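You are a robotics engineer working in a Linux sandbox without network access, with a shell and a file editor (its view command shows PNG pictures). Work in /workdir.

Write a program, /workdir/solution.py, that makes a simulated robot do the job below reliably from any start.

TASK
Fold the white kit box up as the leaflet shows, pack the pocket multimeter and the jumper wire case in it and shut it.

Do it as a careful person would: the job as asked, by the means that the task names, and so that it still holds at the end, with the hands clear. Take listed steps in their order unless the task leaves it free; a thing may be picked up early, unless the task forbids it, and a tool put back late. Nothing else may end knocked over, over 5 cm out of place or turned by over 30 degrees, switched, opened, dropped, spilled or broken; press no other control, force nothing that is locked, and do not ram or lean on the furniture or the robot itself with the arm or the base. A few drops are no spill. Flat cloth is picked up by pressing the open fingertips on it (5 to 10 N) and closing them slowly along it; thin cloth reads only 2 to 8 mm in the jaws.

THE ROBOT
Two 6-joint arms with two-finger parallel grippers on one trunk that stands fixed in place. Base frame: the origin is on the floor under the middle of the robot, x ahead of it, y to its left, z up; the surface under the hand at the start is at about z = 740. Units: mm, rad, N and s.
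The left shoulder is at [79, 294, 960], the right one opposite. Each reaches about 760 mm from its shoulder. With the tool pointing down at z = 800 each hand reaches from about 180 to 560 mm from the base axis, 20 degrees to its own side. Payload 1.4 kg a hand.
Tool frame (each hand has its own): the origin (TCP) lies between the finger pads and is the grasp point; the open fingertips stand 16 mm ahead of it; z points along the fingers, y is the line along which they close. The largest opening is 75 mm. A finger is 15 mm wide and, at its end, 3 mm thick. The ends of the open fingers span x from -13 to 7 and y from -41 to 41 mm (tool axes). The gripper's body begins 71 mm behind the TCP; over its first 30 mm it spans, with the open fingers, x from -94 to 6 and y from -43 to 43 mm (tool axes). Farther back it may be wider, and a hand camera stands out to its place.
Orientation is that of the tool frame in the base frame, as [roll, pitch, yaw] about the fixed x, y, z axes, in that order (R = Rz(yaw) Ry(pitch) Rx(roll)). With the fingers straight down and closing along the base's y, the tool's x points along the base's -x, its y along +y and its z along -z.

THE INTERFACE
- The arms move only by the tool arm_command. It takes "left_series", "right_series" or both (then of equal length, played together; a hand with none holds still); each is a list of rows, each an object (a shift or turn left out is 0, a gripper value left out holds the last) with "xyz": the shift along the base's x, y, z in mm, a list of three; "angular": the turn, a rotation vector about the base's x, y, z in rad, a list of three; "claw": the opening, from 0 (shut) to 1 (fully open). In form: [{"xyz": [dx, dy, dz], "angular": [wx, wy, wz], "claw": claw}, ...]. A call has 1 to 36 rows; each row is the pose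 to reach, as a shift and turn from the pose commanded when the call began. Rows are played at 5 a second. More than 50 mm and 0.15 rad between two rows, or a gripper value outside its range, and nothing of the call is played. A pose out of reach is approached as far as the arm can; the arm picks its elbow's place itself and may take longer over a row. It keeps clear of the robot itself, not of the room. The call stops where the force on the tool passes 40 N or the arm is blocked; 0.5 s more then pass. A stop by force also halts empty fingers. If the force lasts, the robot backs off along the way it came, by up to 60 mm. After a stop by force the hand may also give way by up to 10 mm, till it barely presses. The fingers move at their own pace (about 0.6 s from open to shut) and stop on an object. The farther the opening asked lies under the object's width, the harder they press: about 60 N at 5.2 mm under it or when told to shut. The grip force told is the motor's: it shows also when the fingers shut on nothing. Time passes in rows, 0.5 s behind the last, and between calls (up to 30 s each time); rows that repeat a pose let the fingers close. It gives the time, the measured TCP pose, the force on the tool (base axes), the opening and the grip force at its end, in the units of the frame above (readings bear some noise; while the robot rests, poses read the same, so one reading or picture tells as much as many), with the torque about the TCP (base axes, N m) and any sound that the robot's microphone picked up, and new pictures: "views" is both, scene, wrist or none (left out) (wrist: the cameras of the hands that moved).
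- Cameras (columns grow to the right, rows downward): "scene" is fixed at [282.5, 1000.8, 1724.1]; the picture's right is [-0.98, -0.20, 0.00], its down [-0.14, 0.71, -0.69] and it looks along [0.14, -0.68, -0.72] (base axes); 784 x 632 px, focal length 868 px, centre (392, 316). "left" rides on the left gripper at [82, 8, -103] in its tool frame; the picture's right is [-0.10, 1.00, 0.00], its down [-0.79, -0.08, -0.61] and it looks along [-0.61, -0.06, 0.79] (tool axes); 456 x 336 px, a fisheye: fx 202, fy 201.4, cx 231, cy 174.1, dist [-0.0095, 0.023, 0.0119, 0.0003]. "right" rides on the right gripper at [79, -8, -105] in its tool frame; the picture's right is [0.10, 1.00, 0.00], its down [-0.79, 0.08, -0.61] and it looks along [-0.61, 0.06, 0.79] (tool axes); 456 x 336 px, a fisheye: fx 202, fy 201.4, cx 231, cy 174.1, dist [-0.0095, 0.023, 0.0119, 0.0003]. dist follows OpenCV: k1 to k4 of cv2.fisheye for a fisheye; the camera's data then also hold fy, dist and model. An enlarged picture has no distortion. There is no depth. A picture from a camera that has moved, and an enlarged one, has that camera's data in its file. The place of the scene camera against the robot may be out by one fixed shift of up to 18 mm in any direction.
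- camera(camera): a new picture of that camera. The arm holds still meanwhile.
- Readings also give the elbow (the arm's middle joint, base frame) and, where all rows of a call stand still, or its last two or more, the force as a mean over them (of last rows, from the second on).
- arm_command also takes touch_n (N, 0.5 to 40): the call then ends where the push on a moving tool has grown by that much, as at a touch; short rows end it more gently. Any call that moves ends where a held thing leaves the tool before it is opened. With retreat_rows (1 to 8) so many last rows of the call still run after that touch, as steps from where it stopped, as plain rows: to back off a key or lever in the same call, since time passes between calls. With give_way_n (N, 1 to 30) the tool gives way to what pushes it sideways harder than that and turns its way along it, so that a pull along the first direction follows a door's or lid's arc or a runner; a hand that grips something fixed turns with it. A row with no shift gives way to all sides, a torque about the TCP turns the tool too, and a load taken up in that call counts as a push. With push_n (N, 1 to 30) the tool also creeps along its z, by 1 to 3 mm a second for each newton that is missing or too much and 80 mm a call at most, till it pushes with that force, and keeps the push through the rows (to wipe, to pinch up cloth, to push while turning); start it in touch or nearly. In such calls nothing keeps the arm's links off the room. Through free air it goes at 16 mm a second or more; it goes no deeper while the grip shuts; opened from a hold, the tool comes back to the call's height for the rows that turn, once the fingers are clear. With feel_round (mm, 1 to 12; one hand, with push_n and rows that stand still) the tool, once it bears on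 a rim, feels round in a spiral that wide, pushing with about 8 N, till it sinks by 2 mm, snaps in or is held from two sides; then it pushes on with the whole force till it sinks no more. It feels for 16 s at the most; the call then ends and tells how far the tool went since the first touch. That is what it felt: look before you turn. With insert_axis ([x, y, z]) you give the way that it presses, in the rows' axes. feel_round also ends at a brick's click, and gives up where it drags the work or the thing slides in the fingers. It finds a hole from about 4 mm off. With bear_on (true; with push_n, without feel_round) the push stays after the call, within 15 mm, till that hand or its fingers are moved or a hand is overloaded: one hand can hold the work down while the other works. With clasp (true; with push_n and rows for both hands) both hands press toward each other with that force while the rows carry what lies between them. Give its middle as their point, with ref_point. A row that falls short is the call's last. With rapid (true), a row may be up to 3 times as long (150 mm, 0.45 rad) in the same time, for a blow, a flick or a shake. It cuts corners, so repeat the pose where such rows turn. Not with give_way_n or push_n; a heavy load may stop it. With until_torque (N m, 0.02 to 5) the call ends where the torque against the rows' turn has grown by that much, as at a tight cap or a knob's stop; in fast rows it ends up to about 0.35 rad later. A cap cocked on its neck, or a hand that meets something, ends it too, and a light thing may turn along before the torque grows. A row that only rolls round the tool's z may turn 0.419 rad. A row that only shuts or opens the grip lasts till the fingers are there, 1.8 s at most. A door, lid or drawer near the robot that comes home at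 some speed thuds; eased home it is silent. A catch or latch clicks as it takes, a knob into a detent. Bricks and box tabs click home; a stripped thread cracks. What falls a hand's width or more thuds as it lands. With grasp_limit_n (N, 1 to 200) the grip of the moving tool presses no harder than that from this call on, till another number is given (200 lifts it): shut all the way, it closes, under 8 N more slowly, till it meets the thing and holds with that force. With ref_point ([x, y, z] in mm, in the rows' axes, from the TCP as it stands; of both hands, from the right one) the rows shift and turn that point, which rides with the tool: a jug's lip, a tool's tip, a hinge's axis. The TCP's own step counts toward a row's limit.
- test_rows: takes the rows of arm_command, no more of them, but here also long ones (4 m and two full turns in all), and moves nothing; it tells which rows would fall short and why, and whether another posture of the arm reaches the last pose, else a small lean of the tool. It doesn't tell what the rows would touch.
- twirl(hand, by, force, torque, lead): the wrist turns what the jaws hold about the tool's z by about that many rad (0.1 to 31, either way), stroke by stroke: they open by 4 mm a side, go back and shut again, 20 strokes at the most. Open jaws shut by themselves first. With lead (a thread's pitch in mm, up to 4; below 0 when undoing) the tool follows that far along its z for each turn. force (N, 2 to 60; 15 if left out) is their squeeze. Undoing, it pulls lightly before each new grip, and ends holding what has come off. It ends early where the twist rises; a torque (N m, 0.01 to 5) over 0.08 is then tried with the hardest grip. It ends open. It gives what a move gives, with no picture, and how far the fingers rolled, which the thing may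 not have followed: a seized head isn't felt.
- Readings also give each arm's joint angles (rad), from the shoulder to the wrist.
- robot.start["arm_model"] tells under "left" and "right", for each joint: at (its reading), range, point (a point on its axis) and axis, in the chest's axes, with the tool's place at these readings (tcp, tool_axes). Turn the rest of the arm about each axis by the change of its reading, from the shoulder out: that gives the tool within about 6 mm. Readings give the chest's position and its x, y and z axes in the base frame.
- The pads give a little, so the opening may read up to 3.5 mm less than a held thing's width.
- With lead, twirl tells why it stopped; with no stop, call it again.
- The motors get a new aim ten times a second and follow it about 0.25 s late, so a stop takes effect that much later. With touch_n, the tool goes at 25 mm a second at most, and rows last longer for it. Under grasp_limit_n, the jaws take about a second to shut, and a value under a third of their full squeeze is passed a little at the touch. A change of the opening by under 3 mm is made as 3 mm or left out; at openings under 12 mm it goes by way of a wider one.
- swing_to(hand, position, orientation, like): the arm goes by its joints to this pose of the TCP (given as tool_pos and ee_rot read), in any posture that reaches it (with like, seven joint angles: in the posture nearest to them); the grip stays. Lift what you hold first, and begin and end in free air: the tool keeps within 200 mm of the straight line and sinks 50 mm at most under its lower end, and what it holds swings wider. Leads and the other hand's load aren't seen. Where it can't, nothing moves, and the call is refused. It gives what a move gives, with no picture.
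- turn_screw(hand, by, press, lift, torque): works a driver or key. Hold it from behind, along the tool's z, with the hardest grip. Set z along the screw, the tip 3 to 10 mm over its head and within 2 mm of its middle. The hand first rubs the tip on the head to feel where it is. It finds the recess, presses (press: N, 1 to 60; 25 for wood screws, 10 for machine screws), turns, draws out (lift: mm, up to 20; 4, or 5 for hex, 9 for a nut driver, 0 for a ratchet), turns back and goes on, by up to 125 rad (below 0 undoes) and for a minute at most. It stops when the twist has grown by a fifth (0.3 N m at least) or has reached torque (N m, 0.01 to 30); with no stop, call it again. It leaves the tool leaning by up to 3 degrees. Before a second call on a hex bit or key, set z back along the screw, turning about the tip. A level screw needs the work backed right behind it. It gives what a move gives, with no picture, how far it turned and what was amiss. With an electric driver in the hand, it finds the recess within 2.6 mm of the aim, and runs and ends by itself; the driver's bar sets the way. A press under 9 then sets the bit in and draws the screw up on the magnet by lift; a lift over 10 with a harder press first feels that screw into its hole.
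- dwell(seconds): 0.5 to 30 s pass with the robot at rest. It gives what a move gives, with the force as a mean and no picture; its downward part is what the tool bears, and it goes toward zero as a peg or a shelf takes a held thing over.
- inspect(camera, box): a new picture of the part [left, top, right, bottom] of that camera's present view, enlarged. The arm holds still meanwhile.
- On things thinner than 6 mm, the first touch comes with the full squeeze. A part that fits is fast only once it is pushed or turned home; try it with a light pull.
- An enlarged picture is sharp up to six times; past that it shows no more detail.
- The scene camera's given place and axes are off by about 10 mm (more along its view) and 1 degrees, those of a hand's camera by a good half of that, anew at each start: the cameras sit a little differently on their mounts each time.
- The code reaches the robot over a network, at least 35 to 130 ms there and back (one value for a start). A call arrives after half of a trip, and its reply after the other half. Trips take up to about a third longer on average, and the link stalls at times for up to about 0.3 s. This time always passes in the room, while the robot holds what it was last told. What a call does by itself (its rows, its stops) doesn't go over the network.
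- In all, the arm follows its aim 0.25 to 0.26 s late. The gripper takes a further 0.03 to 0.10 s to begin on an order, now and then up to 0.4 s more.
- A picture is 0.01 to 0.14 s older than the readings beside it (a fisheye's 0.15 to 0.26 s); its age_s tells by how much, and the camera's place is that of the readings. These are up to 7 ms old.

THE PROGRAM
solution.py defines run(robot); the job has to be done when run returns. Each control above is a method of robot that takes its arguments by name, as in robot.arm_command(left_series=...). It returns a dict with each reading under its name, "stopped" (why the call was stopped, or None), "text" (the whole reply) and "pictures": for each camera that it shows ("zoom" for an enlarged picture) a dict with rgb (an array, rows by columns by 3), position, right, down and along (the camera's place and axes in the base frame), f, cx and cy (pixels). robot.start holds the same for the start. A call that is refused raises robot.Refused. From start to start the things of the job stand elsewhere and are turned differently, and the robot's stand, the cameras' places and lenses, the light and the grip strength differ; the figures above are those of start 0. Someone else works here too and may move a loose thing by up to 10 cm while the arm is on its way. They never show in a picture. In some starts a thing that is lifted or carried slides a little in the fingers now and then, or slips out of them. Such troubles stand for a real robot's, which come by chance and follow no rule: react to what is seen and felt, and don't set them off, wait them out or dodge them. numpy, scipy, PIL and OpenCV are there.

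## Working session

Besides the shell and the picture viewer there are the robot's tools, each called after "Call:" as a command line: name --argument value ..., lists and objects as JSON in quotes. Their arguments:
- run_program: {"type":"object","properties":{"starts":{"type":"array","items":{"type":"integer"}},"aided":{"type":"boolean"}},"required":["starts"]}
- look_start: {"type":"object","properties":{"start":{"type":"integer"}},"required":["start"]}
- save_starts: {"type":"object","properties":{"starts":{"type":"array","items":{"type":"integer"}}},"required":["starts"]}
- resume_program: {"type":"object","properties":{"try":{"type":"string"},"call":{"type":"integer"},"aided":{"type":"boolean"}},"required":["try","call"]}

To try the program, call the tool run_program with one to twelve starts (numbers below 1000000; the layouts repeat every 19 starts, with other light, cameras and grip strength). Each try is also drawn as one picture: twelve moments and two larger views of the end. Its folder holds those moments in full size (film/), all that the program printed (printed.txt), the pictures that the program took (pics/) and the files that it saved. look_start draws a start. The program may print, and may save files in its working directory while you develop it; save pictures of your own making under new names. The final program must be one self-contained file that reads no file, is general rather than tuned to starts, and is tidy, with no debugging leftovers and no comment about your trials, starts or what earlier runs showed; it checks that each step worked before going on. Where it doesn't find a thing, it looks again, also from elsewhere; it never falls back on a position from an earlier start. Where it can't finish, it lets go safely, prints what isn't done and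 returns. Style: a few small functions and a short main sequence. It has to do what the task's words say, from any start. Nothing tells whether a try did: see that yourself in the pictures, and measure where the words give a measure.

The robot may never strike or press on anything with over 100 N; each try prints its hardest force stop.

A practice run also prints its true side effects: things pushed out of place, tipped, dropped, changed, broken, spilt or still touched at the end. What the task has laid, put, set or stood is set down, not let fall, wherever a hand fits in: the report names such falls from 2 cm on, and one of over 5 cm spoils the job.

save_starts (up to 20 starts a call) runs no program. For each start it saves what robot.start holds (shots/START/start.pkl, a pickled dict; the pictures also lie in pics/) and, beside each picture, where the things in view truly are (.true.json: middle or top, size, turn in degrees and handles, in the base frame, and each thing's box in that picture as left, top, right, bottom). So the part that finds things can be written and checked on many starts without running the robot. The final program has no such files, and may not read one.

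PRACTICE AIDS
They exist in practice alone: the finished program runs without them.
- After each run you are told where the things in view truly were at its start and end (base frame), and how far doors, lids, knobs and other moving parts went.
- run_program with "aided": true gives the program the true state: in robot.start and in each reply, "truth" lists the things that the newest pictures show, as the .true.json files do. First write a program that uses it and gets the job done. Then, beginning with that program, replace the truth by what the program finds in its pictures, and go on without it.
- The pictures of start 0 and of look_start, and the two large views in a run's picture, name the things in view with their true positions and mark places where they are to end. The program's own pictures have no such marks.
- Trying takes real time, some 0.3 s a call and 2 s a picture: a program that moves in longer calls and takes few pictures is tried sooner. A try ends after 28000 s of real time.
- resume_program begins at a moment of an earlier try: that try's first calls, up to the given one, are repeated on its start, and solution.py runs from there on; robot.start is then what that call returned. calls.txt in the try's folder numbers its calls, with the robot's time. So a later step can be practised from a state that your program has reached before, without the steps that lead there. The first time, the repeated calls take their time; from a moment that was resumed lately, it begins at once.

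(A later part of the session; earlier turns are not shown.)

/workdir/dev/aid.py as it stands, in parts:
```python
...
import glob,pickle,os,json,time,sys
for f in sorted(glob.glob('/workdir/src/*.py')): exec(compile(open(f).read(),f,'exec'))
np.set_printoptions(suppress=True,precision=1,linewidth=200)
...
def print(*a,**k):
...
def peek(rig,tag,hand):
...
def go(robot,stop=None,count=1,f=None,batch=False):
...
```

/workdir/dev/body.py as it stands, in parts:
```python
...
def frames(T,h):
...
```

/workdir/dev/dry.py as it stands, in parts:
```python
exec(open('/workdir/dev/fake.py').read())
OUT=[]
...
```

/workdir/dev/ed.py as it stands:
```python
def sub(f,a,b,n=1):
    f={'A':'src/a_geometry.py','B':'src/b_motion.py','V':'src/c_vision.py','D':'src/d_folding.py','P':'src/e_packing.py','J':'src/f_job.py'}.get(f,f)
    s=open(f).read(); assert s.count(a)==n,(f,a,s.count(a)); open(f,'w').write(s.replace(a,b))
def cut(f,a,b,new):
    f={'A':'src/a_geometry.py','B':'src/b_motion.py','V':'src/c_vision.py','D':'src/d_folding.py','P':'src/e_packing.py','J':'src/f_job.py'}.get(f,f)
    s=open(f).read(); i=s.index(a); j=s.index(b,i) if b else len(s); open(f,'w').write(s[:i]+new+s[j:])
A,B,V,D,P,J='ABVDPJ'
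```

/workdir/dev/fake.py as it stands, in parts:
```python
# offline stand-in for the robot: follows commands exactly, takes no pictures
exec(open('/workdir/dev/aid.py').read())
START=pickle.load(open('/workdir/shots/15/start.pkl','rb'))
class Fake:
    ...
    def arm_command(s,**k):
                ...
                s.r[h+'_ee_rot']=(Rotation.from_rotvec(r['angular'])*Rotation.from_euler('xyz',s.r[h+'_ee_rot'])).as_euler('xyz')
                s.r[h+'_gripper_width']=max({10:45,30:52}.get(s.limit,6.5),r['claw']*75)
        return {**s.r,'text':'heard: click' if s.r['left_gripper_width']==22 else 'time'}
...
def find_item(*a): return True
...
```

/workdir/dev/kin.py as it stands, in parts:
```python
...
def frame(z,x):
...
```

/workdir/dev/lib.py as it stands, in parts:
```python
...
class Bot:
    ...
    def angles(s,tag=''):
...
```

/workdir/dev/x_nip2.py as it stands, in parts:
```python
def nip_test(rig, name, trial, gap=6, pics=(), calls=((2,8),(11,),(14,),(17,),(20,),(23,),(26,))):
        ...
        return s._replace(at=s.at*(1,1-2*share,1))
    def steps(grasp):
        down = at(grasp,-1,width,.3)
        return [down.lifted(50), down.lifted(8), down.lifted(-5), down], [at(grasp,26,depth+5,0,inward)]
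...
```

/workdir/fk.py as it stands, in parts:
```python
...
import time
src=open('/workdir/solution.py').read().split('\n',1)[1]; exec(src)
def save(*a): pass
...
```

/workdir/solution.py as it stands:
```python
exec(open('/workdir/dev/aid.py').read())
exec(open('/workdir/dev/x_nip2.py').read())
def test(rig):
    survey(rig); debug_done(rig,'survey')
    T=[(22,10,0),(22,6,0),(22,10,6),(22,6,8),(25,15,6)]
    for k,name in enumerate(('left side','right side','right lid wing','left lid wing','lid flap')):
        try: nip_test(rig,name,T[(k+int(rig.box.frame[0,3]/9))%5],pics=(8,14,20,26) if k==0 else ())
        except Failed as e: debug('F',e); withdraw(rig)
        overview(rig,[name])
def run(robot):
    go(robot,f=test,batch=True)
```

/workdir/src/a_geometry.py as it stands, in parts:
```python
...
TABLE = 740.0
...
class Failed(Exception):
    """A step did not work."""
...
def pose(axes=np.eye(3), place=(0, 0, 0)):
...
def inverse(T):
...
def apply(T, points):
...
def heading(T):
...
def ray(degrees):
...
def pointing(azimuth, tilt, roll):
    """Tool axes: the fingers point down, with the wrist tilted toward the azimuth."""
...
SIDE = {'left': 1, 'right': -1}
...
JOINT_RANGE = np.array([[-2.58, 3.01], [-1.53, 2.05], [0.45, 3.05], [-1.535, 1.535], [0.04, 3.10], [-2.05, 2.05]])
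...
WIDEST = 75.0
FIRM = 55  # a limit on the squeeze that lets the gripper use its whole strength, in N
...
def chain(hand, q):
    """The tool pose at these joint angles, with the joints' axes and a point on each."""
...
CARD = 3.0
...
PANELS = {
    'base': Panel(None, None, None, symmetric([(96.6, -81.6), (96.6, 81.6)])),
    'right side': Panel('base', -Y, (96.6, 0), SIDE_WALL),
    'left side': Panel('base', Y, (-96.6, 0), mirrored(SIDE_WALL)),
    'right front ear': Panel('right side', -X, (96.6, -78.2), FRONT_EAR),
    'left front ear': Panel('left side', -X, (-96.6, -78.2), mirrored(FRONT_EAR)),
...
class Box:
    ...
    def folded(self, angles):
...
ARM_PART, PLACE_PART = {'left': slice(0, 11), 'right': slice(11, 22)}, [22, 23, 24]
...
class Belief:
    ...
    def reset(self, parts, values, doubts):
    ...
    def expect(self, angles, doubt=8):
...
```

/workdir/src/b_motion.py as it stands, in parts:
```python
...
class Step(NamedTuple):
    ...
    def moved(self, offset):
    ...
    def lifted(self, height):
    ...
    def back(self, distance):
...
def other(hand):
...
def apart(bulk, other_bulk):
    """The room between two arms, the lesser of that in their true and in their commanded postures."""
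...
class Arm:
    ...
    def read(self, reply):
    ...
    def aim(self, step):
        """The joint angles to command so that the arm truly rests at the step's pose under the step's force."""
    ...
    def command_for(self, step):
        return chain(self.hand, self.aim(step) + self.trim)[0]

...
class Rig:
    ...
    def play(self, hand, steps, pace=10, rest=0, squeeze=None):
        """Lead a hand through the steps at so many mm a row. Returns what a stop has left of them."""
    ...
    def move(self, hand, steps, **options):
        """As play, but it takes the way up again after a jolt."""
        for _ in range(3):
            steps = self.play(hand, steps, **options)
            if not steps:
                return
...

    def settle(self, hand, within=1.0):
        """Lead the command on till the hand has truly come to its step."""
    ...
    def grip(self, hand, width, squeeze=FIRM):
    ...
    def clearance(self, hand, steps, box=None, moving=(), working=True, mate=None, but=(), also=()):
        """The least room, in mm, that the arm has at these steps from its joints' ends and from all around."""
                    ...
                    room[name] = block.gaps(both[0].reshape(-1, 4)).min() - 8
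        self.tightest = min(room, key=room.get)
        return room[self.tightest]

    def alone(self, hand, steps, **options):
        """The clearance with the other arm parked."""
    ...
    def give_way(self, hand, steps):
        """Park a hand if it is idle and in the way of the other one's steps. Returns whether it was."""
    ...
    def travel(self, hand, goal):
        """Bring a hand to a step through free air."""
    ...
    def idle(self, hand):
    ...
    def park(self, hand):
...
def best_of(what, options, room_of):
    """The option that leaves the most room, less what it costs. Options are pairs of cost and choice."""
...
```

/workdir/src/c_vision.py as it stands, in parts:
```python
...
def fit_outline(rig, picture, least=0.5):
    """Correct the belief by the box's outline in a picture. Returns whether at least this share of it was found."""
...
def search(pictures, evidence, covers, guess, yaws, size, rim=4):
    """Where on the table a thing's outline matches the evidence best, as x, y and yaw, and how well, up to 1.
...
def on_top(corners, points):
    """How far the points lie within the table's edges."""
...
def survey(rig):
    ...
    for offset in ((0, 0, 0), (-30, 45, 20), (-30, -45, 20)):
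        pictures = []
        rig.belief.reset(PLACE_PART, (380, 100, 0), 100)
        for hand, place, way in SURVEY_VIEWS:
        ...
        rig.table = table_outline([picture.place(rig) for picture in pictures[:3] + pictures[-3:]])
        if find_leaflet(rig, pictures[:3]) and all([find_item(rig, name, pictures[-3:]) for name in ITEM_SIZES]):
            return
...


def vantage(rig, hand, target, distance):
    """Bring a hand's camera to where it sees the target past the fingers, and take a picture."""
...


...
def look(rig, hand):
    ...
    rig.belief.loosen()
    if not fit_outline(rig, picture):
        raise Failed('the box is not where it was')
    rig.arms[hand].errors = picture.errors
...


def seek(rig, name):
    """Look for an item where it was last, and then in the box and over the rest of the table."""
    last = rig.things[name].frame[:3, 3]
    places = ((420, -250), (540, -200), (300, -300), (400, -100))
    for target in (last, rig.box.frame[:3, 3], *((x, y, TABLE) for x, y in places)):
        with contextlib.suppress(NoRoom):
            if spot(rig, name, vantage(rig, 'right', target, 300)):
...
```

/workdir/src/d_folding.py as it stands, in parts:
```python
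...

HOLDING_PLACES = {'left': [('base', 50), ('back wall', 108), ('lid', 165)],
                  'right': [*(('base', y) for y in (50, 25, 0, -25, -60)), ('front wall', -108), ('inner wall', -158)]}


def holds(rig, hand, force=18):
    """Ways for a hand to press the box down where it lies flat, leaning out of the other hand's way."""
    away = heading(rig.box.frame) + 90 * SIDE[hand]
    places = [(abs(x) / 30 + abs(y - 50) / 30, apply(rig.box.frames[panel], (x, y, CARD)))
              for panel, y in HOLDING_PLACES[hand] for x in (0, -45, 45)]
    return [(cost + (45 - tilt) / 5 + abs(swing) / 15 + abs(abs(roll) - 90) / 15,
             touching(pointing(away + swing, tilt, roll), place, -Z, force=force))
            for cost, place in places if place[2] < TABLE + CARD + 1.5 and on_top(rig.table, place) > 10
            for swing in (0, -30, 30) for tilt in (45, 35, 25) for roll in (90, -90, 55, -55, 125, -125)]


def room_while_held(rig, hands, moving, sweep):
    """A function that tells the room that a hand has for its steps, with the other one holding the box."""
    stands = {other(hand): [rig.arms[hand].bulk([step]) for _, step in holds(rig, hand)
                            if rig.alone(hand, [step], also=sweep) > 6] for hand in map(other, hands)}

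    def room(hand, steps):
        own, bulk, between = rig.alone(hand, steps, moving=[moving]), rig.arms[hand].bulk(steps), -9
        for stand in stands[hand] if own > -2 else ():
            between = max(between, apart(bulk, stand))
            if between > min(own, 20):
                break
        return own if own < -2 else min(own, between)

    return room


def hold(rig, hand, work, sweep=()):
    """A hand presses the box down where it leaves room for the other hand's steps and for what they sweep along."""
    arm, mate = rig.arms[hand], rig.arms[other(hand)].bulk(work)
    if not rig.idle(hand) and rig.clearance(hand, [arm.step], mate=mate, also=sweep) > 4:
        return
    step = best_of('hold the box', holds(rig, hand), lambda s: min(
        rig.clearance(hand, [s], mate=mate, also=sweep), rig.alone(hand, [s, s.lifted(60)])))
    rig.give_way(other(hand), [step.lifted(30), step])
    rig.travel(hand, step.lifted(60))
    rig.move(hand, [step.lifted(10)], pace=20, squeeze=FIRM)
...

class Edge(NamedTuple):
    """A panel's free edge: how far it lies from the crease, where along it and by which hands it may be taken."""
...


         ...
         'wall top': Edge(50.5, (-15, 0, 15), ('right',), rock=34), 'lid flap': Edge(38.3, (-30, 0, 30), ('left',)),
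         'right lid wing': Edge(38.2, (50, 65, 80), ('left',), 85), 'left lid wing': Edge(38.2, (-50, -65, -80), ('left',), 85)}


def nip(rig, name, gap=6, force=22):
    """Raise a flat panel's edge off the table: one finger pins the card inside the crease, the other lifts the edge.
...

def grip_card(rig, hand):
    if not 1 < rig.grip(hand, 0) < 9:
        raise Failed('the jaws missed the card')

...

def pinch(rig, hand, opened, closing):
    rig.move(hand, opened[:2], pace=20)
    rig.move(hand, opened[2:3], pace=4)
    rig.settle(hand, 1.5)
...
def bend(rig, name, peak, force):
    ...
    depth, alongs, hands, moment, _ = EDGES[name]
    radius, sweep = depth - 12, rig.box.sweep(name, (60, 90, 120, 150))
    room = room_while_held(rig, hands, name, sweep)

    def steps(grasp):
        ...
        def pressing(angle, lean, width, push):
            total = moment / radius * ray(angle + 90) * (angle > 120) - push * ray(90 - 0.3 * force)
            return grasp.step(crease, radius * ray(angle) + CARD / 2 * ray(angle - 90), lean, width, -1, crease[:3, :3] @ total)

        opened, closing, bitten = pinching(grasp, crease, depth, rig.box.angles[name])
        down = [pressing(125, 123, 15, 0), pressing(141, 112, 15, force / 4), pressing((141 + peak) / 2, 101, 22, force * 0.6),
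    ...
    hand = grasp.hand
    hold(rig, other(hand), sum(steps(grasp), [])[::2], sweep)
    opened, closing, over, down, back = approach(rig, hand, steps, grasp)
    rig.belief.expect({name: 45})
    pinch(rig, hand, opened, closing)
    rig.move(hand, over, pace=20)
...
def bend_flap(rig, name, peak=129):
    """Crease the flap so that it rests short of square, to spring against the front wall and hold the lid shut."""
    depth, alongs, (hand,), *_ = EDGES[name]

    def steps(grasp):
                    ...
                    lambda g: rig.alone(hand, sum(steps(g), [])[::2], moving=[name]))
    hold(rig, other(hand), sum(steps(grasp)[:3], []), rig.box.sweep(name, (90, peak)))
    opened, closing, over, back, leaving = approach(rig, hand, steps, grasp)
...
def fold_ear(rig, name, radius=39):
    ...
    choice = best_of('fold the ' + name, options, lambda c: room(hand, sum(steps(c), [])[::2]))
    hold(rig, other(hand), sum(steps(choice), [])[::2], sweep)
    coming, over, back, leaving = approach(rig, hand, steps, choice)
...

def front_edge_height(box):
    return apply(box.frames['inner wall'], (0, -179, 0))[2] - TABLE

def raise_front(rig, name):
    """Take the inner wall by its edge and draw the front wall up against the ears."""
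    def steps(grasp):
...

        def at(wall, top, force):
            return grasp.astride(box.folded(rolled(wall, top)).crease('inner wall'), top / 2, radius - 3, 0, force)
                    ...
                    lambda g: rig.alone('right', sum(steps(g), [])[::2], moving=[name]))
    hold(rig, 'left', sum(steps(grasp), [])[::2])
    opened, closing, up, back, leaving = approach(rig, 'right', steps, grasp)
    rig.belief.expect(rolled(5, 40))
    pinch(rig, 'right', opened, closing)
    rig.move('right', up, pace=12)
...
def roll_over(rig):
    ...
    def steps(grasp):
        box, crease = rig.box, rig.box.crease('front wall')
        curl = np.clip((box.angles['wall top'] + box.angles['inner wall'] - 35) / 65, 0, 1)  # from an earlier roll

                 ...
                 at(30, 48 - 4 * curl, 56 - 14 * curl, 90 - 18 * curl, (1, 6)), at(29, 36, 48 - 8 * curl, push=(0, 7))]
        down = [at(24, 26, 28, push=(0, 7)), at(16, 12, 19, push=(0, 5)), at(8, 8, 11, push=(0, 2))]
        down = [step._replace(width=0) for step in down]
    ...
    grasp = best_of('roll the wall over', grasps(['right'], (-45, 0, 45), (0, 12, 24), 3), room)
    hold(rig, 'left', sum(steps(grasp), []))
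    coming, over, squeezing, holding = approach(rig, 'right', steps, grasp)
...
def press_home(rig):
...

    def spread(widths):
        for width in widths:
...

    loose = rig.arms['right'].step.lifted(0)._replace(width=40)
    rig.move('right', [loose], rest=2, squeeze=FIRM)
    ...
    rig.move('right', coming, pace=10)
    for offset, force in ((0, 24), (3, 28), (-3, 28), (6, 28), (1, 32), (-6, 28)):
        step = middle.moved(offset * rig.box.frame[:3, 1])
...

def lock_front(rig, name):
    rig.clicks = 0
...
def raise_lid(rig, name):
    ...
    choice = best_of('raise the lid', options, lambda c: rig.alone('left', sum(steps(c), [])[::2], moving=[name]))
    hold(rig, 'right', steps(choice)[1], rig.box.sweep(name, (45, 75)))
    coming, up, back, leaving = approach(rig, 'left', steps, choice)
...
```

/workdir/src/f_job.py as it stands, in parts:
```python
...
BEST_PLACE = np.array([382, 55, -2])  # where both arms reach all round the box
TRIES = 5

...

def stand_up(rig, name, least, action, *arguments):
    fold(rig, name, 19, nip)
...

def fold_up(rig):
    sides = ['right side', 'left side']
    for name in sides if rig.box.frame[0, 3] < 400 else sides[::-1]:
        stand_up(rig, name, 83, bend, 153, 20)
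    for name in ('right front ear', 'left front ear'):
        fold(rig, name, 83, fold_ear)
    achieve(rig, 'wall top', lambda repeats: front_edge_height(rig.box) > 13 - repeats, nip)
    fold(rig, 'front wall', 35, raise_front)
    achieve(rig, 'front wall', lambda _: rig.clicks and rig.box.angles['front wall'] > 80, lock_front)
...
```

```bash
cd /workdir; awk '/#66 nip right lid wing/{f=1} f{print} /#82 bend/{exit}' runs/089_start0/log.txt | grep -v "plan look" | cut -c1-250; echo; awk '/#62 bend right lid wing/{f=1} f{print} /#66 bend/{exit}' runs/089_start2/log.txt | grep -v "plan look" | cut -c1-250 | tail -7
```

```text
[1115.7] #66 nip right lid wing 164/167s2 165/167s2 > rlw=20 374,54,-2.3 | d2,5,0.5 lbe=88 fw=90 rlw=43
 plan bend the right lid wing left 65 0 -1 25.0 strain
 look 67 152/165s1 375,56,-2.2 rs=92 ls=92 rfe=91 lfe=91 rbe=85 lbe=85 fw=93 wt=78 iw=101 rlw=17 | d1,2,0.4 lbe=88 fw=90
 [1133.4]  pinched l [ 97.6 223.4 24.4][ 91.8 223.3 25. ] e[ 0.5 0.3 -6.3][0.1 0.2 0.5] w5.8 F[ 1 -1 -1] t 
 [1137.8] in l [ 71.7 227. 22.6][ 58.9 226.9 14.6] e[-6.1 3.7 -1.8][0.4 1.1 0.9] w15.1 F[1 0 2] t | d-6,6,2.8 lbe=87 fw=90 rlw=106
 [1149.7] peak l [ 71.1 222.1 0.8][ 49.3 222.1 -0.5] e[ 3.9 -0.9 -10. ][-0.6 -1.4 -0. ] w21.9 F[3 0 6] t | d-6,6,3.0 lbe=87 fw=90 rlw=96
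[1155.3] #68 bend right lid wing 172/176s8 171/174s2 > rlw=61 366,60,3.6 | d-1,5,1.0 rbe=87 lbe=87 rlw=96
 plan move the box right side left 0 0 -1 25.0 strain
STOP 1170.9  ['; short by 5.0 mm and 0.017 rad)'] 25/26 q [-35   0  86  75  90  -1] dq [-32  -8  20 -12 -31 -25] gap 120 F [-4 -1 -3]
 look 69 137/150s2 365,60,3.8 rs=91 ls=93 rfe=91 lfe=91 rbe=83 lbe=86 fw=91 wt=79 iw=101 rlw=61 | d1,5,0.7 rbe=87
[1199.4] #70 carried 183/183s1 183/183s0 > 380,57,-1.3 | d-0,4,0.4 rbe=87
 plan bend the right lid wing left 65 0 -1 25.0 strain
 plan hold the box z[0.02,0.71,-0.71]x[-1.0,0.02,-0.0] 22.0 strain
 look 71 158/180s1 380,58,-1.3 rs=92 ls=92 rfe=91 lfe=91 rbe=83 lbe=86 fw=92 wt=79 iw=101 rlw=61 | d0,2,0.4 rbe=87
 [1229.9]  pinched l [ 91.8 222.9 16.4][ 89.8 222.8 16.6] e[-2.7 -0.2 -9. ][0. 0.6 0.2] w2.0 F[ 1 -1 -2] t 
 [1234.2] in l [ 76. 224.3 17.8][ 63. 224.3 9.6] e[-2. 1.2 -6.7][-0.1 1. 0.3] w15.3 F[ 6 2 -1] t | d-1,3,1.3 rbe=87 rlw=122
 [1246.2] peak l [ 82.4 220.6 1.6][ 60.2 220.8 -0.4] e[14.4 -2.2 -9.6][-0.8 -3.2 -0.5] w22.3 F[4 0 4] t | d-1,3,1.4 rbe=87 rlw=97
[1251.8] #72 bend right lid wing 133/136s4 134/135s1 > rlw=66 378,58,-0.2 | d0,3,0.4 rbe=87 rlw=97
 plan bend the right lid wing left 65 0 -1 25.0 strain
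 look 73 158/177s1 378,60,-0.2 rs=92 ls=92 rfe=91 lfe=91 rbe=82 lbe=86 fw=92 wt=79 iw=101 rlw=68 | d1,2,0.4 rbe=87 fw=90
 [1268.9]  pinched l [ 92.4 223. 17.5][ 90.4 223. 17.7] e[-2.1 -0. -7.9][-0.3 0.6 0.2] w2.0 F[ 0 -1 -2] t 
 [1273.2] in l [ 75.2 224.5 18.1][ 62.3 224.5 10. ] e[-2.8 1.4 -6.4][-0.1 0.8 -0.1] w15.3 F[3 0 0] t | d0,3,1.1 rbe=87 fw=90 rlw=123
 [1285.1] peak l [ 62.3 223.9 1.7][ 40.4 224. 1.2] e[-4.3 0.7 -8.8][ 0.4 0.7 -0.1] w21.9 F[1 0 8] t | d-0,3,1.2 rbe=87 fw=90 rlw=172
[1290.7] #74 bend right lid wing 136/140s1 135/139s0 > rlw=102 377,59,0.8 | d1,3,0.3 rbe=87 fw=90 rlw=172
 plan raise the left lid wing left -80 0 1 17.2 stand
 look 75 138/156s1 376,62,1.0 rs=92 ls=92 rfe=91 lfe=91 rbe=81 lbe=85 fw=93 wt=79 iw=101 rlw=102 | d1,1,0.0 rbe=87 fw=90 rlw=172
 [1303.2]  closed l [-78.6 208.3 -0.6][-132.9 208.8 -2.6] e[-4.5 0.6 -3.4][-0.6 1.5 -0.5] w54.4 F[ 0 0 16] t[0 0 0 0 0 0] 
 [1313.9] rocked l [-78.8 205.8 -0.2][-78.8 205.8 -0.2] e[ 16.8 -2.1 -14.2][-1.3 -3.8 -1.3] w0.0 F[ 2 1 15] t[0 0 0 0 0 0] | d1,1,0.0 rbe=87 fw=90 rlw=172 llw=6
[1319.6] #76 nip left lid wing 134/135s1 135/136s0 > llw=10 377,60,0.7 | d1,3,0.3 rbe=87 fw=90 rlw=172 llw=6
 plan raise the left lid wing left -80 0 1 17.2 stand
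 look 77 137/155s1 376,61,1.0 rs=92 ls=92 rfe=91 lfe=91 rbe=81 lbe=85 fw=93 wt=80 iw=101 rlw=103 llw=8 | d1,2,0.0 rbe=87 fw=90 rlw=172
 [1335.0]  closed l [-79.4 208.7 -0.9][-134.7 208.9 -3.1] e[-5.8 0.7 -3.8][-0.2 1.4 -0.3] w55.3 F[ 0 -1 23] t[0 0 0 0 0 0] 
 [1345.5] rocked l [-83.8 207.1 -0.1][-123.7 207.1 18.2] e[-6.7 -1. -5.5][-0.3 1.4 0. ] w43.9 F[-2 -1 20] t[0 0 0 0 0 0] | d1,2,0.0 rbe=87 fw=90 rlw=172 llw=34
 [1351.0]  closed l [-86.3 208.4 -0.9][-131.2 208.4 -2.4] e[-7.4 0.4 -3.5][-0.6 1.7 -0. ] w44.9 F[-2 0 23] t[0 0 0 0 0 0] 
 [1358.4] rocked l [-92.2 206.9 0.1][-124.2 206.8 15.4] e[-11. -1.1 -6.9][-0.5 2.2 0.2] w35.4 F[-2 -1 16] t[0 0 0 0 0 0] | d1,2,0.0 rbe=87 fw=90 rlw=172 llw=42
[1364.1] #78 nip left lid wing 133/135s1 133/136s1 > llw=21 377,59,1.0 | d1,3,0.1 rbe=87 fw=90 rlw=172 llw=18
 plan bend the left lid wing left -65 0 -1 25.0 strain
 look 79 101/104s1 376,60,1.0 rs=92 ls=92 rfe=91 lfe=91 rbe=81 lbe=85 fw=92 wt=80 iw=101 rlw=102 llw=18 | d2,3,0.1 rbe=87 fw=90 rlw=172
 [1386.3]  pinched l [-116.6 208.5 25.7][-108.1 208.5 26.2] e[-17.1 -1.6 -4.7][ 0.1 3.2 -0.3] w8.5 F[-1 0 0] t 
 [1390.9] in l [-73.8 209.7 28. ][-60.8 209.7 19.9] e[ 4.2 -0.4 3.6][-0.1 -0.9 0. ] w15.3 F[-1 1 2] t | d3,2,-0.3 rbe=87 fw=90 rlw=172 llw=120
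 [1402.4] peak l [-88.8 212.3 2.6][-66.6 212.2 0. ] e[-20.5 1.8 -8.8][ 1. 4.5 -0.5] w22.3 F[-2 0 6] t | d3,2,-0.4 rbe=87 fw=90 rlw=172 llw=97
[1411.6] #80 bend left lid wing 130/132s4 131/133s1 > llw=67 376,58,0.2 | d2,3,0.3 rbe=87 fw=90 rlw=172
 plan bend the left lid wing left -65 0 -1 25.0 strain
 look 81 102/106s1 376,58,0.3 rs=92 ls=92 rfe=91 lfe=91 rbe=80 lbe=85 fw=93 wt=80 iw=101 rlw=102 llw=67 | d2,3,0.2 rbe=87 fw=90 rlw=172
 [1433.1]  pinched l [-95.4 210. 23.1][-92.7 210. 23.4] e[-0.3 -0.1 -2.1][0.3 0.1 0.1] w2.7 F[ 0 0 -3] t 
 [1437.4] in l [-77.9 209.7 21.4][-65.3 209.7 13.3] e[ 0.1 -0.5 -3.1][-0. -0. -0.1] w15.0 F[ 0 1 -1] t | d2,2,-0.1 rbe=87 fw=90 rlw=172 llw=123
 [1448.9] peak l [-66. 212.1 3.2][-44.8 212.2 2.4] e[ 0.5 1.8 -7.2][0.6 0.3 0.1] w21.2 F[ 0 -1 3] t | d2,2,-0.1 rbe=87 fw=90 llw=172
[1458.2] #82 bend left lid wing 133/134s1 133/134s0 > llw=103 377,58,-0.2 | d1,3,0.4 rbe=87 fw=90

[1199.5] #64 nip left lid wing 147/148s1 146/149s0 > llw=20 381,56,-0.0 | d1,1,0.3 rbe=87 lbe=87 wt=90 iw=90 rlw=172
 plan bend the left lid wing left -65 0 -1 25.0 strain
 look 65 108/108s1 380,56,-0.0 rs=90 ls=92 rfe=91 lfe=88 rbe=83 lbe=83 fw=92 wt=83 iw=101 rlw=101 llw=17 | d2,1,0.3 rbe=87 lbe=87 wt=90 iw=90 rlw=172
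 [1221.1]  pinched l [-99.5 210.4 30.4][-96.9 210.4 30.7] e[-3.6 0.4 -0.8][ 0.1 0.8 -0.1] w2.6 F[-1 1 0] t 
 [1225.5] in l [-74.7 210.4 27.4][-61.7 210.5 19.2] e[3.3 0.3 2.9][ 0.1 -0.9 0.1] w15.4 F[-3 0 3] t | d2,1,-0.1 rbe=87 lbe=87 wt=90 iw=90 rlw=172 llw=121
 [1237.3] peak l [-63.8 212.2 3.3][-42. 212.3 2.7] e[ 2.8 1.9 -7.1][ 0.8 -0.6 0.3] w21.8 F[ 0 -1 4] t | d3,1,-0.1 rbe=87 lbe=87 wt=90 iw=90 llw=172
[1246.7] #66 bend left lid wing 140/144s1 140/144s0 > llw=103 381,56,-0.7 | d1,1,0.6 rbe=87 lbe=87 fw=89 wt=90 iw=90
```

```bash
cd /workdir; for s in 0 1 2 3 4 5 6 8 9 11 12 16; do grep -B6 -E "^\[.*bend (right|left) side" runs/089_start$s/log.txt | grep -E "pinched| in | peak |^\[.*bend" | sed -E 's/^ \[[0-9.]+\] +//; s/ t[^|]*\|/ |/; s/\]\[ ?-?[0-9. -]+\] e\[/] e[/; s/\]\[[^]]*\] w/] w/; s/[0-9]+\/[0-9]+s[0-9] //g' | awk '/^pinched/{match($0,/w[0-9.]+/); printf "%s ", substr($0,RSTART,RLENGTH); next} /^in/{next} /^peak/{printf "%s ", $0; next} {sub(/.*>/,">"); sub(/[0-9]+,[-0-9]+,[-0-9.]+ \|.*/,""); print}' | cut -c1-190; done
```

```text
w3.1 peak l [60.3 10.4 8.9] e[-5.8 3.6 -9.7] w22.3 F[ 4 0 20] | d2,0,0.2 rs=157 rfe=-57 rbe=-57 > rs=92 rfe=-30 rbe=-28 
w4.1 peak l [-43.2 5.9 11.7] e[ 0.9 -0.5 -6.1] w22.3 F[-2 0 19] | d3,2,0.8 ls=153 lfe=-46 lbe=-46 > ls=91 lfe=-19 lbe=-20 
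w3.8 peak l [58.9 10.6 8.6] e[ -7.2 3.9 -10. ] w22.5 F[ 4 -1 20] | d-1,-0,0.6 rs=153 rfe=-43 rbe=-44 > rs=90 rfe=-20 rbe=-20 
w2.1 peak l [-36.9 6.9 8.6] e[ 6.9 0.4 -9.6] w21.8 F[-2 0 18] | d1,1,0.4 ls=161 lfe=-72 lbe=-72 > ls=94 lfe=-34 lbe=-34 
w2.6 peak l [58.9 9.2 9.4] e[-7.3 2.5 -9.2] w23.0 F[ 4 -1 19] | d-1,-0,0.5 rs=160 rfe=-66 rbe=-66 > rs=93 rfe=-33 rbe=-33 
w1.9 peak l [-40.8 44.2 10.3] e[ 3.1 -2.1 -7.8] w22.1 F[-2 -2 18] | d0,2,0.5 ls=161 lfe=-78 lbe=-78 > ls=96 lfe=-44 lbe=-43 
w2.0 peak l [62.3 12.4 9.1] e[-4.1 5.5 -9.7] w22.8 F[ 4 0 22] | d-0,-2,0.3 rs=150 rfe=-34 rbe=-35 > rs=89 rfe=-14 rbe=-15 
w2.0 peak l [-37.8 46.3 9.5] e[ 5.9 -0.2 -8.7] w22.3 F[-2 -1 18] | d3,-1,0.4 ls=161 lfe=-78 lbe=-78 > ls=96 lfe=-44 lbe=-43 
w2.1 peak l [57.2 8.5 10.3] e[-8.8 2. -8.1] w22.6 F[ 4 -1 17] | d3,-1,0.4 rs=153 rfe=-45 rbe=-45 > rs=90 rfe=-21 rbe=-21 
w4.9 peak l [-51.8 9.3 8.3] e[-7.3 2.5 -9.3] w22.6 F[-2 0 17] | d5,0,0.1 ls=146 lfe=-22 lbe=-22 > ls=87 lfe=-8 lbe=-8 
w2.5 peak l [56.1 4.4 5.7] e[ -9.7 -1.9 -12.7] w22.3 F[ 3 -3 20] | d-9,-1,1.0 rs=158 rfe=-61 rbe=-62 > rs=93 rfe=-32 rbe=-33 
> 
w2.1 peak l [-38.7 45.2 9.2] e[ 5.2 -1.2 -8.8] w22.1 F[-3 0 20] | d-5,2,0.4 ls=161 lfe=-78 lbe=-78 > ls=96 lfe=-44 lbe=-43 
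w2.1 peak r [ 36.4 -49.5 3.6] e[ -7. -8.8 -14.6] w22.8 F[ 4 0 21] | d-2,-0,0.2 rs=160 rfe=-77 rbe=-77 > rs=96 rfe=-43 rbe=-42 
w2.3 peak l [-45.1 7.4 10.4] e[-0.9 0.8 -7.3] w22.6 F[-3 0 20] | d-5,-1,0.5 ls=152 lfe=-42 lbe=-43 > ls=90 lfe=-18 lbe=-18 
w3.1 peak r [34.1 -9.2 6.7] e[ -9.4 -2.4 -11.7] w22.1 F[ 4 1 20] | d1,1,-0.3 rs=159 rfe=-64 rbe=-64 > rs=94 rfe=-33 rbe=-32 
w2.4 peak l [-40.8 4.8 9.6] e[ 3. -1.5 -8.3] w22.6 F[-2 0 19] | d5,-1,-0.1 ls=157 lfe=-56 lbe=-56 > ls=92 lfe=-21 lbe=-27 
```

```bash
cd /workdir; cp -r src dev/src_089; cat > /tmp/e1.py <<'EOF'
import sys; sys.path.insert(0,'dev')
from ed import *
# --- motion
sub(B,"        return chain(self.hand, self.aim(step) + self.trim)[0]",
      "        return chain(self.hand, np.clip(self.aim(step) + self.trim, *(JOINT_RANGE + (0.01, -0.01)).T))[0]")
sub(B,'''        """As play, but it takes the way up again after a jolt."""
        for _ in range(3):
            steps = self.play(hand, steps, **options)
''','''        """As play, but it takes the way up again after a stop, with less force."""
        for _ in range(4):
            steps = [step._replace(force=0.85 * step.force) for step in self.play(hand, steps, **options)]
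''')
# --- vision
sub(V,"    if not fit_outline(rig, picture):\n        raise Failed('the box is not where it was')",
      "    if not fit_outline(rig, picture, 0.35):\n        raise Failed('the box is not where it was')")
sub(V,"        pictures = []\n        rig.belief.reset(PLACE_PART, (380, 100, 0), 100)",
      "        pictures, rig.table = [], None\n        rig.belief.reset(PLACE_PART, (380, 100, 0), 100)")
cut(V,"        if find_leaflet(rig, pictures[:3]) and all(","def vantage",'''        if find_leaflet(rig, pictures[:3]):
            break
    else:
        raise Failed('the box or the leaflet is not to be seen')
    for name in [name for name in ITEM_SIZES if not find_item(rig, name, pictures[-3:])]:
        seek(rig, name)


''')
sub(V,'''    last = rig.things[name].frame[:3, 3]
    places = ((420, -250), (540, -200), (300, -300), (400, -100))
    for target in (last, rig.box.frame[:3, 3], *((x, y, TABLE) for x, y in places)):
''','''    known = [rig.things[name].frame[:3, 3], rig.box.frame[:3, 3]] if name in rig.things else []
    for target in known + [(x, y, TABLE) for x, y in ((420, -250), (540, -200), (300, -300), (400, -100), (480, -350))]:
''')
# --- holding
cut(D,"HOLDING_PLACES =","class Edge",'''HOLDING_PLACES = {'left': [('base', 50), ('back wall', 108), ('lid', 165)],
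                  'right': [*(('base', y) for y in (50, 25, 0, -25, -60)), ('front wall', -108), ('inner wall', -158)]}


def holds(rig, hand, name, force=18):
    """Ways for a hand to press the box down where it lies flat, leaning out of the other hand's way.

    While a panel on the lid is folded it holds close by, or the box would turn about its fingertips."""
    away = heading(rig.box.frame) + 90 * SIDE[hand]
    best, more = (150, [('back wall', 108), ('lid', 150)]) if PANELS[name].parent == 'lid' else (50, [])
    places = [(abs(x) / 30 + abs(y - best) / (15 if more else 30), apply(rig.box.frames[panel], (x, y, CARD)))
              for panel, y in more + HOLDING_PLACES[hand] for x in (0, -45, 45)]
    return [(cost + (45 - tilt) / 5 + abs(swing) / 15 + abs(abs(roll) - 90) / 15,
             touching(pointing(away + swing, tilt, roll), place, -Z, force=force))
            for cost, place in places if place[2] < TABLE + CARD + 1.5 and on_top(rig.table, place) > 10
            for swing in (0, -30, 30) for tilt in (45, 35, 25) for roll in (90, -90, 55, -55, 125, -125)]


def room_while_held(rig, hands, moving, sweep):
    """A function that tells the room that a hand has for its steps, with the other one holding the box."""
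    stands = {other(hand): [rig.arms[hand].bulk([step]) for _, step in holds(rig, hand, moving)
                            if rig.alone(hand, [step], also=sweep) > 6] for hand in map(other, hands)}

    def room(hand, steps):
        own, bulk, between = rig.alone(hand, steps, moving=[moving]), rig.arms[hand].bulk(steps), -9
        for stand in stands[hand] if own > -2 else ():
            between = max(between, apart(bulk, stand))
            if between > min(own, 20):
                break
        return own if own < -2 else min(own, between)

    return room


def hold(rig, hand, name, work, sweep=()):
    """A hand presses the box down where it leaves room for the other hand's work on a panel, and for what that sweeps."""
    arm, mate = rig.arms[hand], rig.arms[other(hand)].bulk(work)
    step = best_of('hold the box', holds(rig, hand, name), lambda s: min(
        rig.clearance(hand, [s], mate=mate, also=sweep), rig.alone(hand, [s, s.lifted(60)])))
    farther = (step.pose[:3, 3] - arm.step.pose[:3, 3]) @ rig.box.frame[:3, 1]
    if not rig.idle(hand) and abs(farther) < 35 and rig.clearance(hand, [arm.step], mate=mate, also=sweep) > 4:
        return
    rig.give_way(other(hand), [step.lifted(30), step])
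    rig.travel(hand, step.lifted(60))
    rig.move(hand, [step.lifted(10)], pace=20, squeeze=FIRM)
    rig.move(hand, [step.lifted(-4)], pace=4)
    rig.move(hand, [step], pace=16)


''')
cut(D,"def nip(","def grip_card",'''def free_edge(box, name):
    """How far from a panel's crease its free edge lies, and at what angle. The wall's top ends with the inner wall."""
    if name != 'wall top':
        return EDGES[name].depth, box.angles[name]
    x, y, _ = apply(inverse(box.crease(name)) @ box.frames['inner wall'], (0, -179, CARD / 2))
    return np.hypot(x, y), np.degrees(np.arctan2(y, x))


def edge_height(box, name):
    depth, angle = free_edge(box, name)
    return apply(box.crease(name), depth * ray(angle))[2] - TABLE


def nip(rig, name, gap=6, force=24):
    """Raise a flat panel's edge off the table: one finger pins the card inside the crease, the other lifts the edge.

    The first lift is short, as only the very fingertip has hold. Each further one gets lower under the edge."""
    depth, alongs, hands, _, rock = EDGES[name]
    width = min(depth + gap + 20, WIDEST - 2)
    pin, level = np.array([depth + gap - width, CARD / 2, 0]), 90 - np.degrees(CARD / width)

    def pressing(grasp, lean, opening, inward=0):
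        """While the hand is level, the outer finger bears some of the force."""
        crease = rig.box.crease(name)
        step = grasp.step(crease, pin, level + lean, opening, 1, -force * Z - inward * crease[:3, 0])
        return step._replace(at=step.at * (1, 1 if lean > 0 else 0.4, 1))

    def steps(grasp):
        down = pressing(grasp, -1, width)
        return [down.lifted(50), down.lifted(8), down], [pressing(grasp, rock, depth + 5, 7)]

    def shutting(*leans):
        return [pressing(grasp, lean, width - gap, 7)._replace(width=0) for lean in leans]

    def lift(lean):
        """Returns whether the jaws kept hold of the edge."""
        nonlocal force
        (_, near, down), _ = steps(grasp)
        rig.move(hand, [near], pace=20, rest=1, squeeze=FIRM)
        rig.settle(hand)
        rig.move(hand, [down.lifted(-5)], pace=4)
        stopped = rig.play(hand, [down], pace=14)
        for _ in range(3):
            before = arm.width
            stopped = stopped or rig.play(hand, shutting(-1), pace=14, rest=2, squeeze=16)
            if before - 1.5 < arm.width or arm.width < width - gap - 3:
                break
        peek(rig, ' closed', hand)
        for leans, rest in (((2, 8), 0), ((14,), 0), ((lean,), 8)):
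            if arm.width > depth - 12 and not stopped:
                stopped = rig.play(hand, shutting(*leans), 4, rest) and not rest
        held = arm.width > depth - 12 and not stopped
        force *= 0.88 if stopped else 1
        peek(rig, 'rocked', hand)
        rig.play(hand, [arm.step._replace(width=min(max(arm.width, depth) + 12, WIDEST))], rest=1)
        rig.move(hand, [arm.step.lifted(4)], pace=20)
        arm.trim *= 0
        return held

    def room(grasp):
        outer_finger = apply(rig.box.crease(name), (depth + gap, 0, grasp.along))
        return min(rig.alone(grasp.hand, sum(steps(grasp), [])), 3 * on_top(rig.table, outer_finger) - 12)

    grasp = best_of('raise the ' + name, grasps(hands, alongs, (0, 12, 24), 2), room)
    hand, arm, lifts = grasp.hand, rig.arms[grasp.hand], 0
    if len(hands) == 1:
        hold(rig, other(hand), name, sum(steps(grasp), []))
    else:
        rig.park(other(hand))
    approach(rig, hand, steps, grasp)
    for _ in range(5):
        if lifts < 3:
            lifts += lift(rock if lifts else 0.73 * rock)
    rig.move(hand, [arm.step.lifted(45)], pace=20)
    angle = 24 if lifts > 1 else 10
    rig.belief.expect({name: angle / 4, 'inner wall': angle * 0.75} if name == 'wall top' else {name: angle})


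def pinching(grasp, box, name, lean=84):
    """Steps that take a raised edge between the jaws: the outer pad carries it up while they close."""
    crease, (depth, now) = box.crease(name), free_edge(box, name)
    bite = min(depth * ray(now)[1] - 2, 15)
    ready = grasp.step(crease, depth * ray(now) - bite * ray(lean) + 9 * X, lean, 56, -1)
    closing, inward = [], -crease[:3, 0]
    for width in (32, 20, 11, 3):
        angle = max(now, lean - np.degrees(np.arctan2(width - 3, bite)))
        step = grasp.step(crease, depth * ray(angle) - bite * ray(lean) - ray(lean + 90), lean, width, -1)
        closing.append(step._replace(width=0, force=2 * inward - 2 * Z if width > 11 else 2.5 * inward))
    return [ready.back(55), ready.back(8), ready, ready.moved(11 * inward)._replace(force=2 * inward)], closing, depth - bite


''')
sub(D,'''def grip_card(rig, hand):
    if not 1 < rig.grip(hand, 0) < 9:
        raise Failed('the jaws missed the card')''','''def grip_card(rig, hand, most=9):
    if not 1 < rig.grip(hand, 0) < most:
        raise Failed('the card does not lie flat in the jaws')''')
sub(D,'''def pinch(rig, hand, opened, closing):
    rig.move(hand, opened[:2], pace=20)
''','''def pinch(rig, hand, name, opened, closing):
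    if edge_height(rig.box, name) < 11:
        raise Failed(f'the {name} lies too low to be taken')
    rig.belief.expect(rolled(5, 40) if name == 'wall top' else {name: 40}, 12)
    rig.move(hand, opened[:2], pace=20)
''')
sub(D,"    grip_card(rig, hand)\n    peek(rig, ' pinched', hand)","    grip_card(rig, hand, 6.5)\n    peek(rig, ' pinched', hand)")
sub(D,'''    radius, sweep = depth - 12, rig.box.sweep(name, (60, 90, 120, 150))
''','''    if edge_height(rig.box, name) < LOW_EDGE:
        nip(rig, name)
    radius, sweep = depth - 12, rig.box.sweep(name, (60, 90, 120, 150))
''')
sub(D,"total = moment / radius * ray(angle + 90) * (angle > 120) - push * ray(90 - 0.3 * force)",
      "total = moment / radius * ray(angle + 90) * (angle > 120) - push * Y - 2.4 * X * (push > 0)")
sub(D,"pinching(grasp, crease, depth, rig.box.angles[name])","pinching(grasp, rig.box, name)",2)
sub(D,"    hold(rig, other(hand), sum(steps(grasp), [])[::2], sweep)","    hold(rig, other(hand), name, sum(steps(grasp), [])[::2], sweep)")
sub(D,"    rig.belief.expect({name: 45})\n    pinch(rig, hand, opened, closing)","    pinch(rig, hand, name, opened, closing)",2)
sub(D,"    depth, alongs, (hand,), *_ = EDGES[name]\n","    _, alongs, (hand,), *_ = EDGES[name]\n    if edge_height(rig.box, name) < LOW_EDGE:\n        nip(rig, name)\n")
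sub(D,"hold(rig, other(hand), sum(steps(grasp)[:3], [])","hold(rig, other(hand), name, sum(steps(grasp)[:3], [])")
sub(D,"hold(rig, other(hand), sum(steps(choice), [])[::2], sweep)","hold(rig, other(hand), name, sum(steps(choice), [])[::2], sweep)")
cut(D,"def front_edge_height","def raise_front","")
cut(D,"    def steps(grasp):\n        box, crease = rig.box, rig.box.crease('wall top')","        def at(wall, top, force):",'''    if edge_height(rig.box, 'wall top') < LOW_EDGE:
        nip(rig, 'wall top')

    def steps(grasp):
        box = rig.box
        opened, closing, radius = pinching(grasp, box, 'wall top')

''')
sub(D,"    hold(rig, 'left', sum(steps(grasp), [])[::2])","    hold(rig, 'left', name, sum(steps(grasp), [])[::2])")
sub(D,"    rig.belief.expect(rolled(5, 40))\n    pinch(rig, 'right', opened, closing)","    pinch(rig, 'right', 'wall top', opened, closing)")
sub(D,"'left lid wing': Edge(38.2, (-50, -65, -80), ('left',), 85)}\n","'left lid wing': Edge(38.2, (-50, -65, -80), ('left',), 85)}\nLOW_EDGE = 15  # an edge that lies lower over the table is nipped up before it is taken\n")
# --- rolling
cut(D,"        curl = np.clip(","        down = [at(24, 26, 28",'''
        def at(inward, height, width, lean=90, push=(0, 0), finger=1):
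            return grasp.step(crease, np.array([-inward, height, 0]), lean, width, finger, -crease[:3, :3] @ (*push, 0))

        def behind(wall, off, lean):
            inner = inverse(crease) @ box.folded({'front wall': wall}).frames['inner wall']
            outward, height, _ = apply(inner, (0, -163.3, CARD / 2 - off))
            return at(-outward, height, 56, lean)

        def under(wall, off, lean, width, push=(0, 0)):
            outward, height, _ = 30 * ray(wall) + (CARD / 2 + off) * ray(wall - 90)
            return at(-outward, height, width, lean, push, -1)

        now = box.angles['front wall']
        if box.angles['wall top'] + box.angles['inner wall'] < 70:
            near = behind(now, 24, 75)
            over = [behind(now, 10, 75), behind(70, 9, 85), behind(90, 6, 90),
                    at(28, 63, 56, push=(1, 4)), at(30, 48, 56, push=(1, 6)), at(29, 36, 48, push=(0, 7))]
        else:  # a wall that is curled already has to be raised by the outer finger
            near = under(min(now, 55), 12, 55, 74)
            over = [under(min(now, 55), 0, 55, 74), under(70, 0, 55, 74, (3, -1)), under(90, 0, 55, 74, (4, 0)),
                    under(90, 0, 55, 44, (4, 0)), under(90, 0, 73, 38, (3, 4)), under(90, 0, 90, 34, (2, 7))]
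''')
sub(D,"    hold(rig, 'left', sum(steps(grasp), []))","    hold(rig, 'left', 'front wall', sum(steps(grasp), []))")
sub(D,"    hold(rig, 'right', steps(choice)[1]","    hold(rig, 'right', name, steps(choice)[1]")
cut(D,"    def spread(widths):","    loose = rig.arms['right'].step.lifted(0)",'''    def spread(*widths):
        for width in widths:
            if not rig.clicks:
                rig.move('left', [propping._replace(width=width)], rest=2)
                peek(rig, 'push', 'left')

    def close_up():
        """Each push drives the left fingertip back a little. Slide it up to the inner wall again."""
        if not rig.clicks:
            rig.move('left', [propping.lifted(1)._replace(force=-6 * inward)], pace=16, rest=2)
            rig.move('left', [propping], pace=16)
            peek(rig, 'seated', 'left')

    propping, inward = rig.arms['left'].step, rig.box.frame[:3, 1]
''')
cut(D,"    for offset, force in ((0, 24)","def lock_front",'''    for offset, force, width in ((0, 24, 14), (0, 28, 18), (-3, 28, 21), (2, 30, 18), (-5, 30, 14), (4, 28, 21)):
        step = middle.moved(offset * inward)
        spread(width)
        rig.move('right', [step.lifted(8)], pace=10)
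        rig.settle('right', 1.5)
        rig.move('right', [step._replace(force=-3 * Z)], pace=4)
        rig.move('right', [step._replace(force=-force * Z)], pace=12)
        peek(rig, 'press', 'right')
        spread(18, 22, 16, 26, 14)
        close_up()
        spread(21, 14)
        rig.move('right', [step.lifted(0), step.lifted(8)], pace=20)
        if rig.clicks:
            break
    rig.move('right', [step.lifted(60)], pace=20)
    rig.move('left', [propping], rest=2)
    rig.move('left', [propping.lifted(0), propping.back(60)], pace=20)


''')
# --- the job
sub(J,"TRIES = 5","TRIES = 6")
cut(J,"def stand_up","def fold_up","")
sub(J,"stand_up(rig, name, 83, bend, 153, 20)","fold(rig, name, 83, bend, 153, 17)")
sub(J,"    achieve(rig, 'wall top', lambda repeats: front_edge_height(rig.box) > 13 - repeats, nip)\n","")
sub(J,"stand_up(","fold(",2)
sub('dev/fake.py','{10:45,30:52}','{16:45,30:52}')
sub('dev/fake.py','get(s.limit,6.5)','get(s.limit,6.3)')
EOF
python /tmp/e1.py && cat > dev/build.py <<'EOF'
"""python dev/build.py [dev 'go(robot,batch=True)'] -> solution.py"""
import glob,re,sys
src=''.join(open(f).read() for f in sorted(glob.glob('/workdir/src/*.py')))
if len(sys.argv)>1 and sys.argv[1]=='dev':
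    aid=open('/workdir/dev/aid.py').read()
    aid=re.sub(r"for f in sorted\(glob.glob\('/workdir/src.*\n",'',aid)
    out=src+'\n\n'+aid+f"\ndef run(robot): {sys.argv[2] if len(sys.argv)>2 else 'go(robot,batch=True)'}\n"
else:
    out=re.sub(r'(?m)^ *(debug\w*|peek)\(.*\n','',src)
    out=out.replace("        self.tightest = min(room, key=room.get)\n        return room[self.tightest]","        return min(room.values())")
    assert not re.search('debug|peek|tightest|describe',out)
open('/workdir/solution.py','w').write(out); print(len(out.split('\n')),'lines')
EOF
OMP_NUM_THREADS=1 timeout 560 python dev/dry.py "[0,1,2,3,4,5,6,7,8,9,15]"
```

```text
0 (24s): aside jumper wire case@380,-260,-45; aside pocket multimeter@280,-220,-45; carried 382,55,-2.0; plan raise the right lid wing left 80 0 -1 -3.8 strain; Trying again, as no room to raise the right lid wing.; Stopped, as the right lid wing is not in its place. Not done: folding the box up, packing it, shutting it
1 (25s): carried 377,55,0.0; plan raise the right lid wing left 80 0 -1 -2.1 strain; Trying again, as no room to raise the right lid wing.; Stopped, as the right lid wing is not in its place. Not done: folding the box up, packing it, shutting it
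2 (24s): aside jumper wire case@380,-260,0; carried 382,55,-2.0; plan raise the right lid wing left 80 0 -1 -3.8 strain; Trying again, as no room to raise the right lid wing.; Stopped, as the right lid wing is not in its place. Not done: folding the box up, packing it, shutting it
3 (7s): plan raise the left side left 40 0 1 2.8 strain; aside jumper wire case@500,-220,135; aside pocket multimeter@360,-220,0; carried 402,55,-10.0; plan raise the right side left -40 12 -1 -10.9 strain; Trying again, as no room to raise the right side.; Stopped, as the right side is not in its place. Not done: folding the box up, packing it, shutting it
4 (5s): carried 397,55,-10.0; plan raise the right side left -40 12 -1 -10.3 strain; Trying again, as no room to raise the right side.; Stopped, as the right side is not in its place. Not done: folding the box up, packing it, shutting it
5 (23s): aside jumper wire case@340,-260,-45; carried 382,55,-2.0; plan raise the right lid wing left 80 0 -1 -3.8 strain; Trying again, as no room to raise the right lid wing.; Stopped, as the right lid wing is not in its place. Not done: folding the box up, packing it, shutting it
6 (23s): aside jumper wire case@380,-260,0; carried 382,55,-2.0; plan raise the right lid wing left 80 0 -1 -3.8 strain; Trying again, as no room to raise the right lid wing.; Stopped, as the right lid wing is not in its place. Not done: folding the box up, packing it, shutting it
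7 (22s): carried 382,55,-2.0; plan raise the right lid wing left 80 0 -1 -3.8 strain; Trying again, as no room to raise the right lid wing.; Stopped, as the right lid wing is not in its place. Not done: folding the box up, packing it, shutting it
8 (26s): plan raise the right side right 40 -24 1 1.4 strain; aside jumper wire case@380,-260,0; aside pocket multimeter@280,-260,0; carried 382,55,-2.0; plan raise the right lid wing left 80 0 -1 -3.8 strain; Trying again, as no room to raise the right lid wing.; Stopped, as the right lid wing is not in its place. Not done: folding the box up, packing it, shutting it
9 (22s): carried 382,55,-2.0; plan raise the right side left -40 0 -1 1.8 strain; plan raise the right lid wing left 80 0 -1 -3.8 strain; Trying again, as no room to raise the right lid wing.; Stopped, as the right lid wing is not in its place. Not done: folding the box up, packing it, shutting it
15 (22s): carried 382,55,-2.0; plan raise the right side left -40 0 -1 1.8 strain; plan raise the right lid wing left 80 0 -1 -3.8 strain; Trying again, as no room to raise the right lid wing.; Stopped, as the right lid wing is not in its place. Not done: folding the box up, packing it, shutting it
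```

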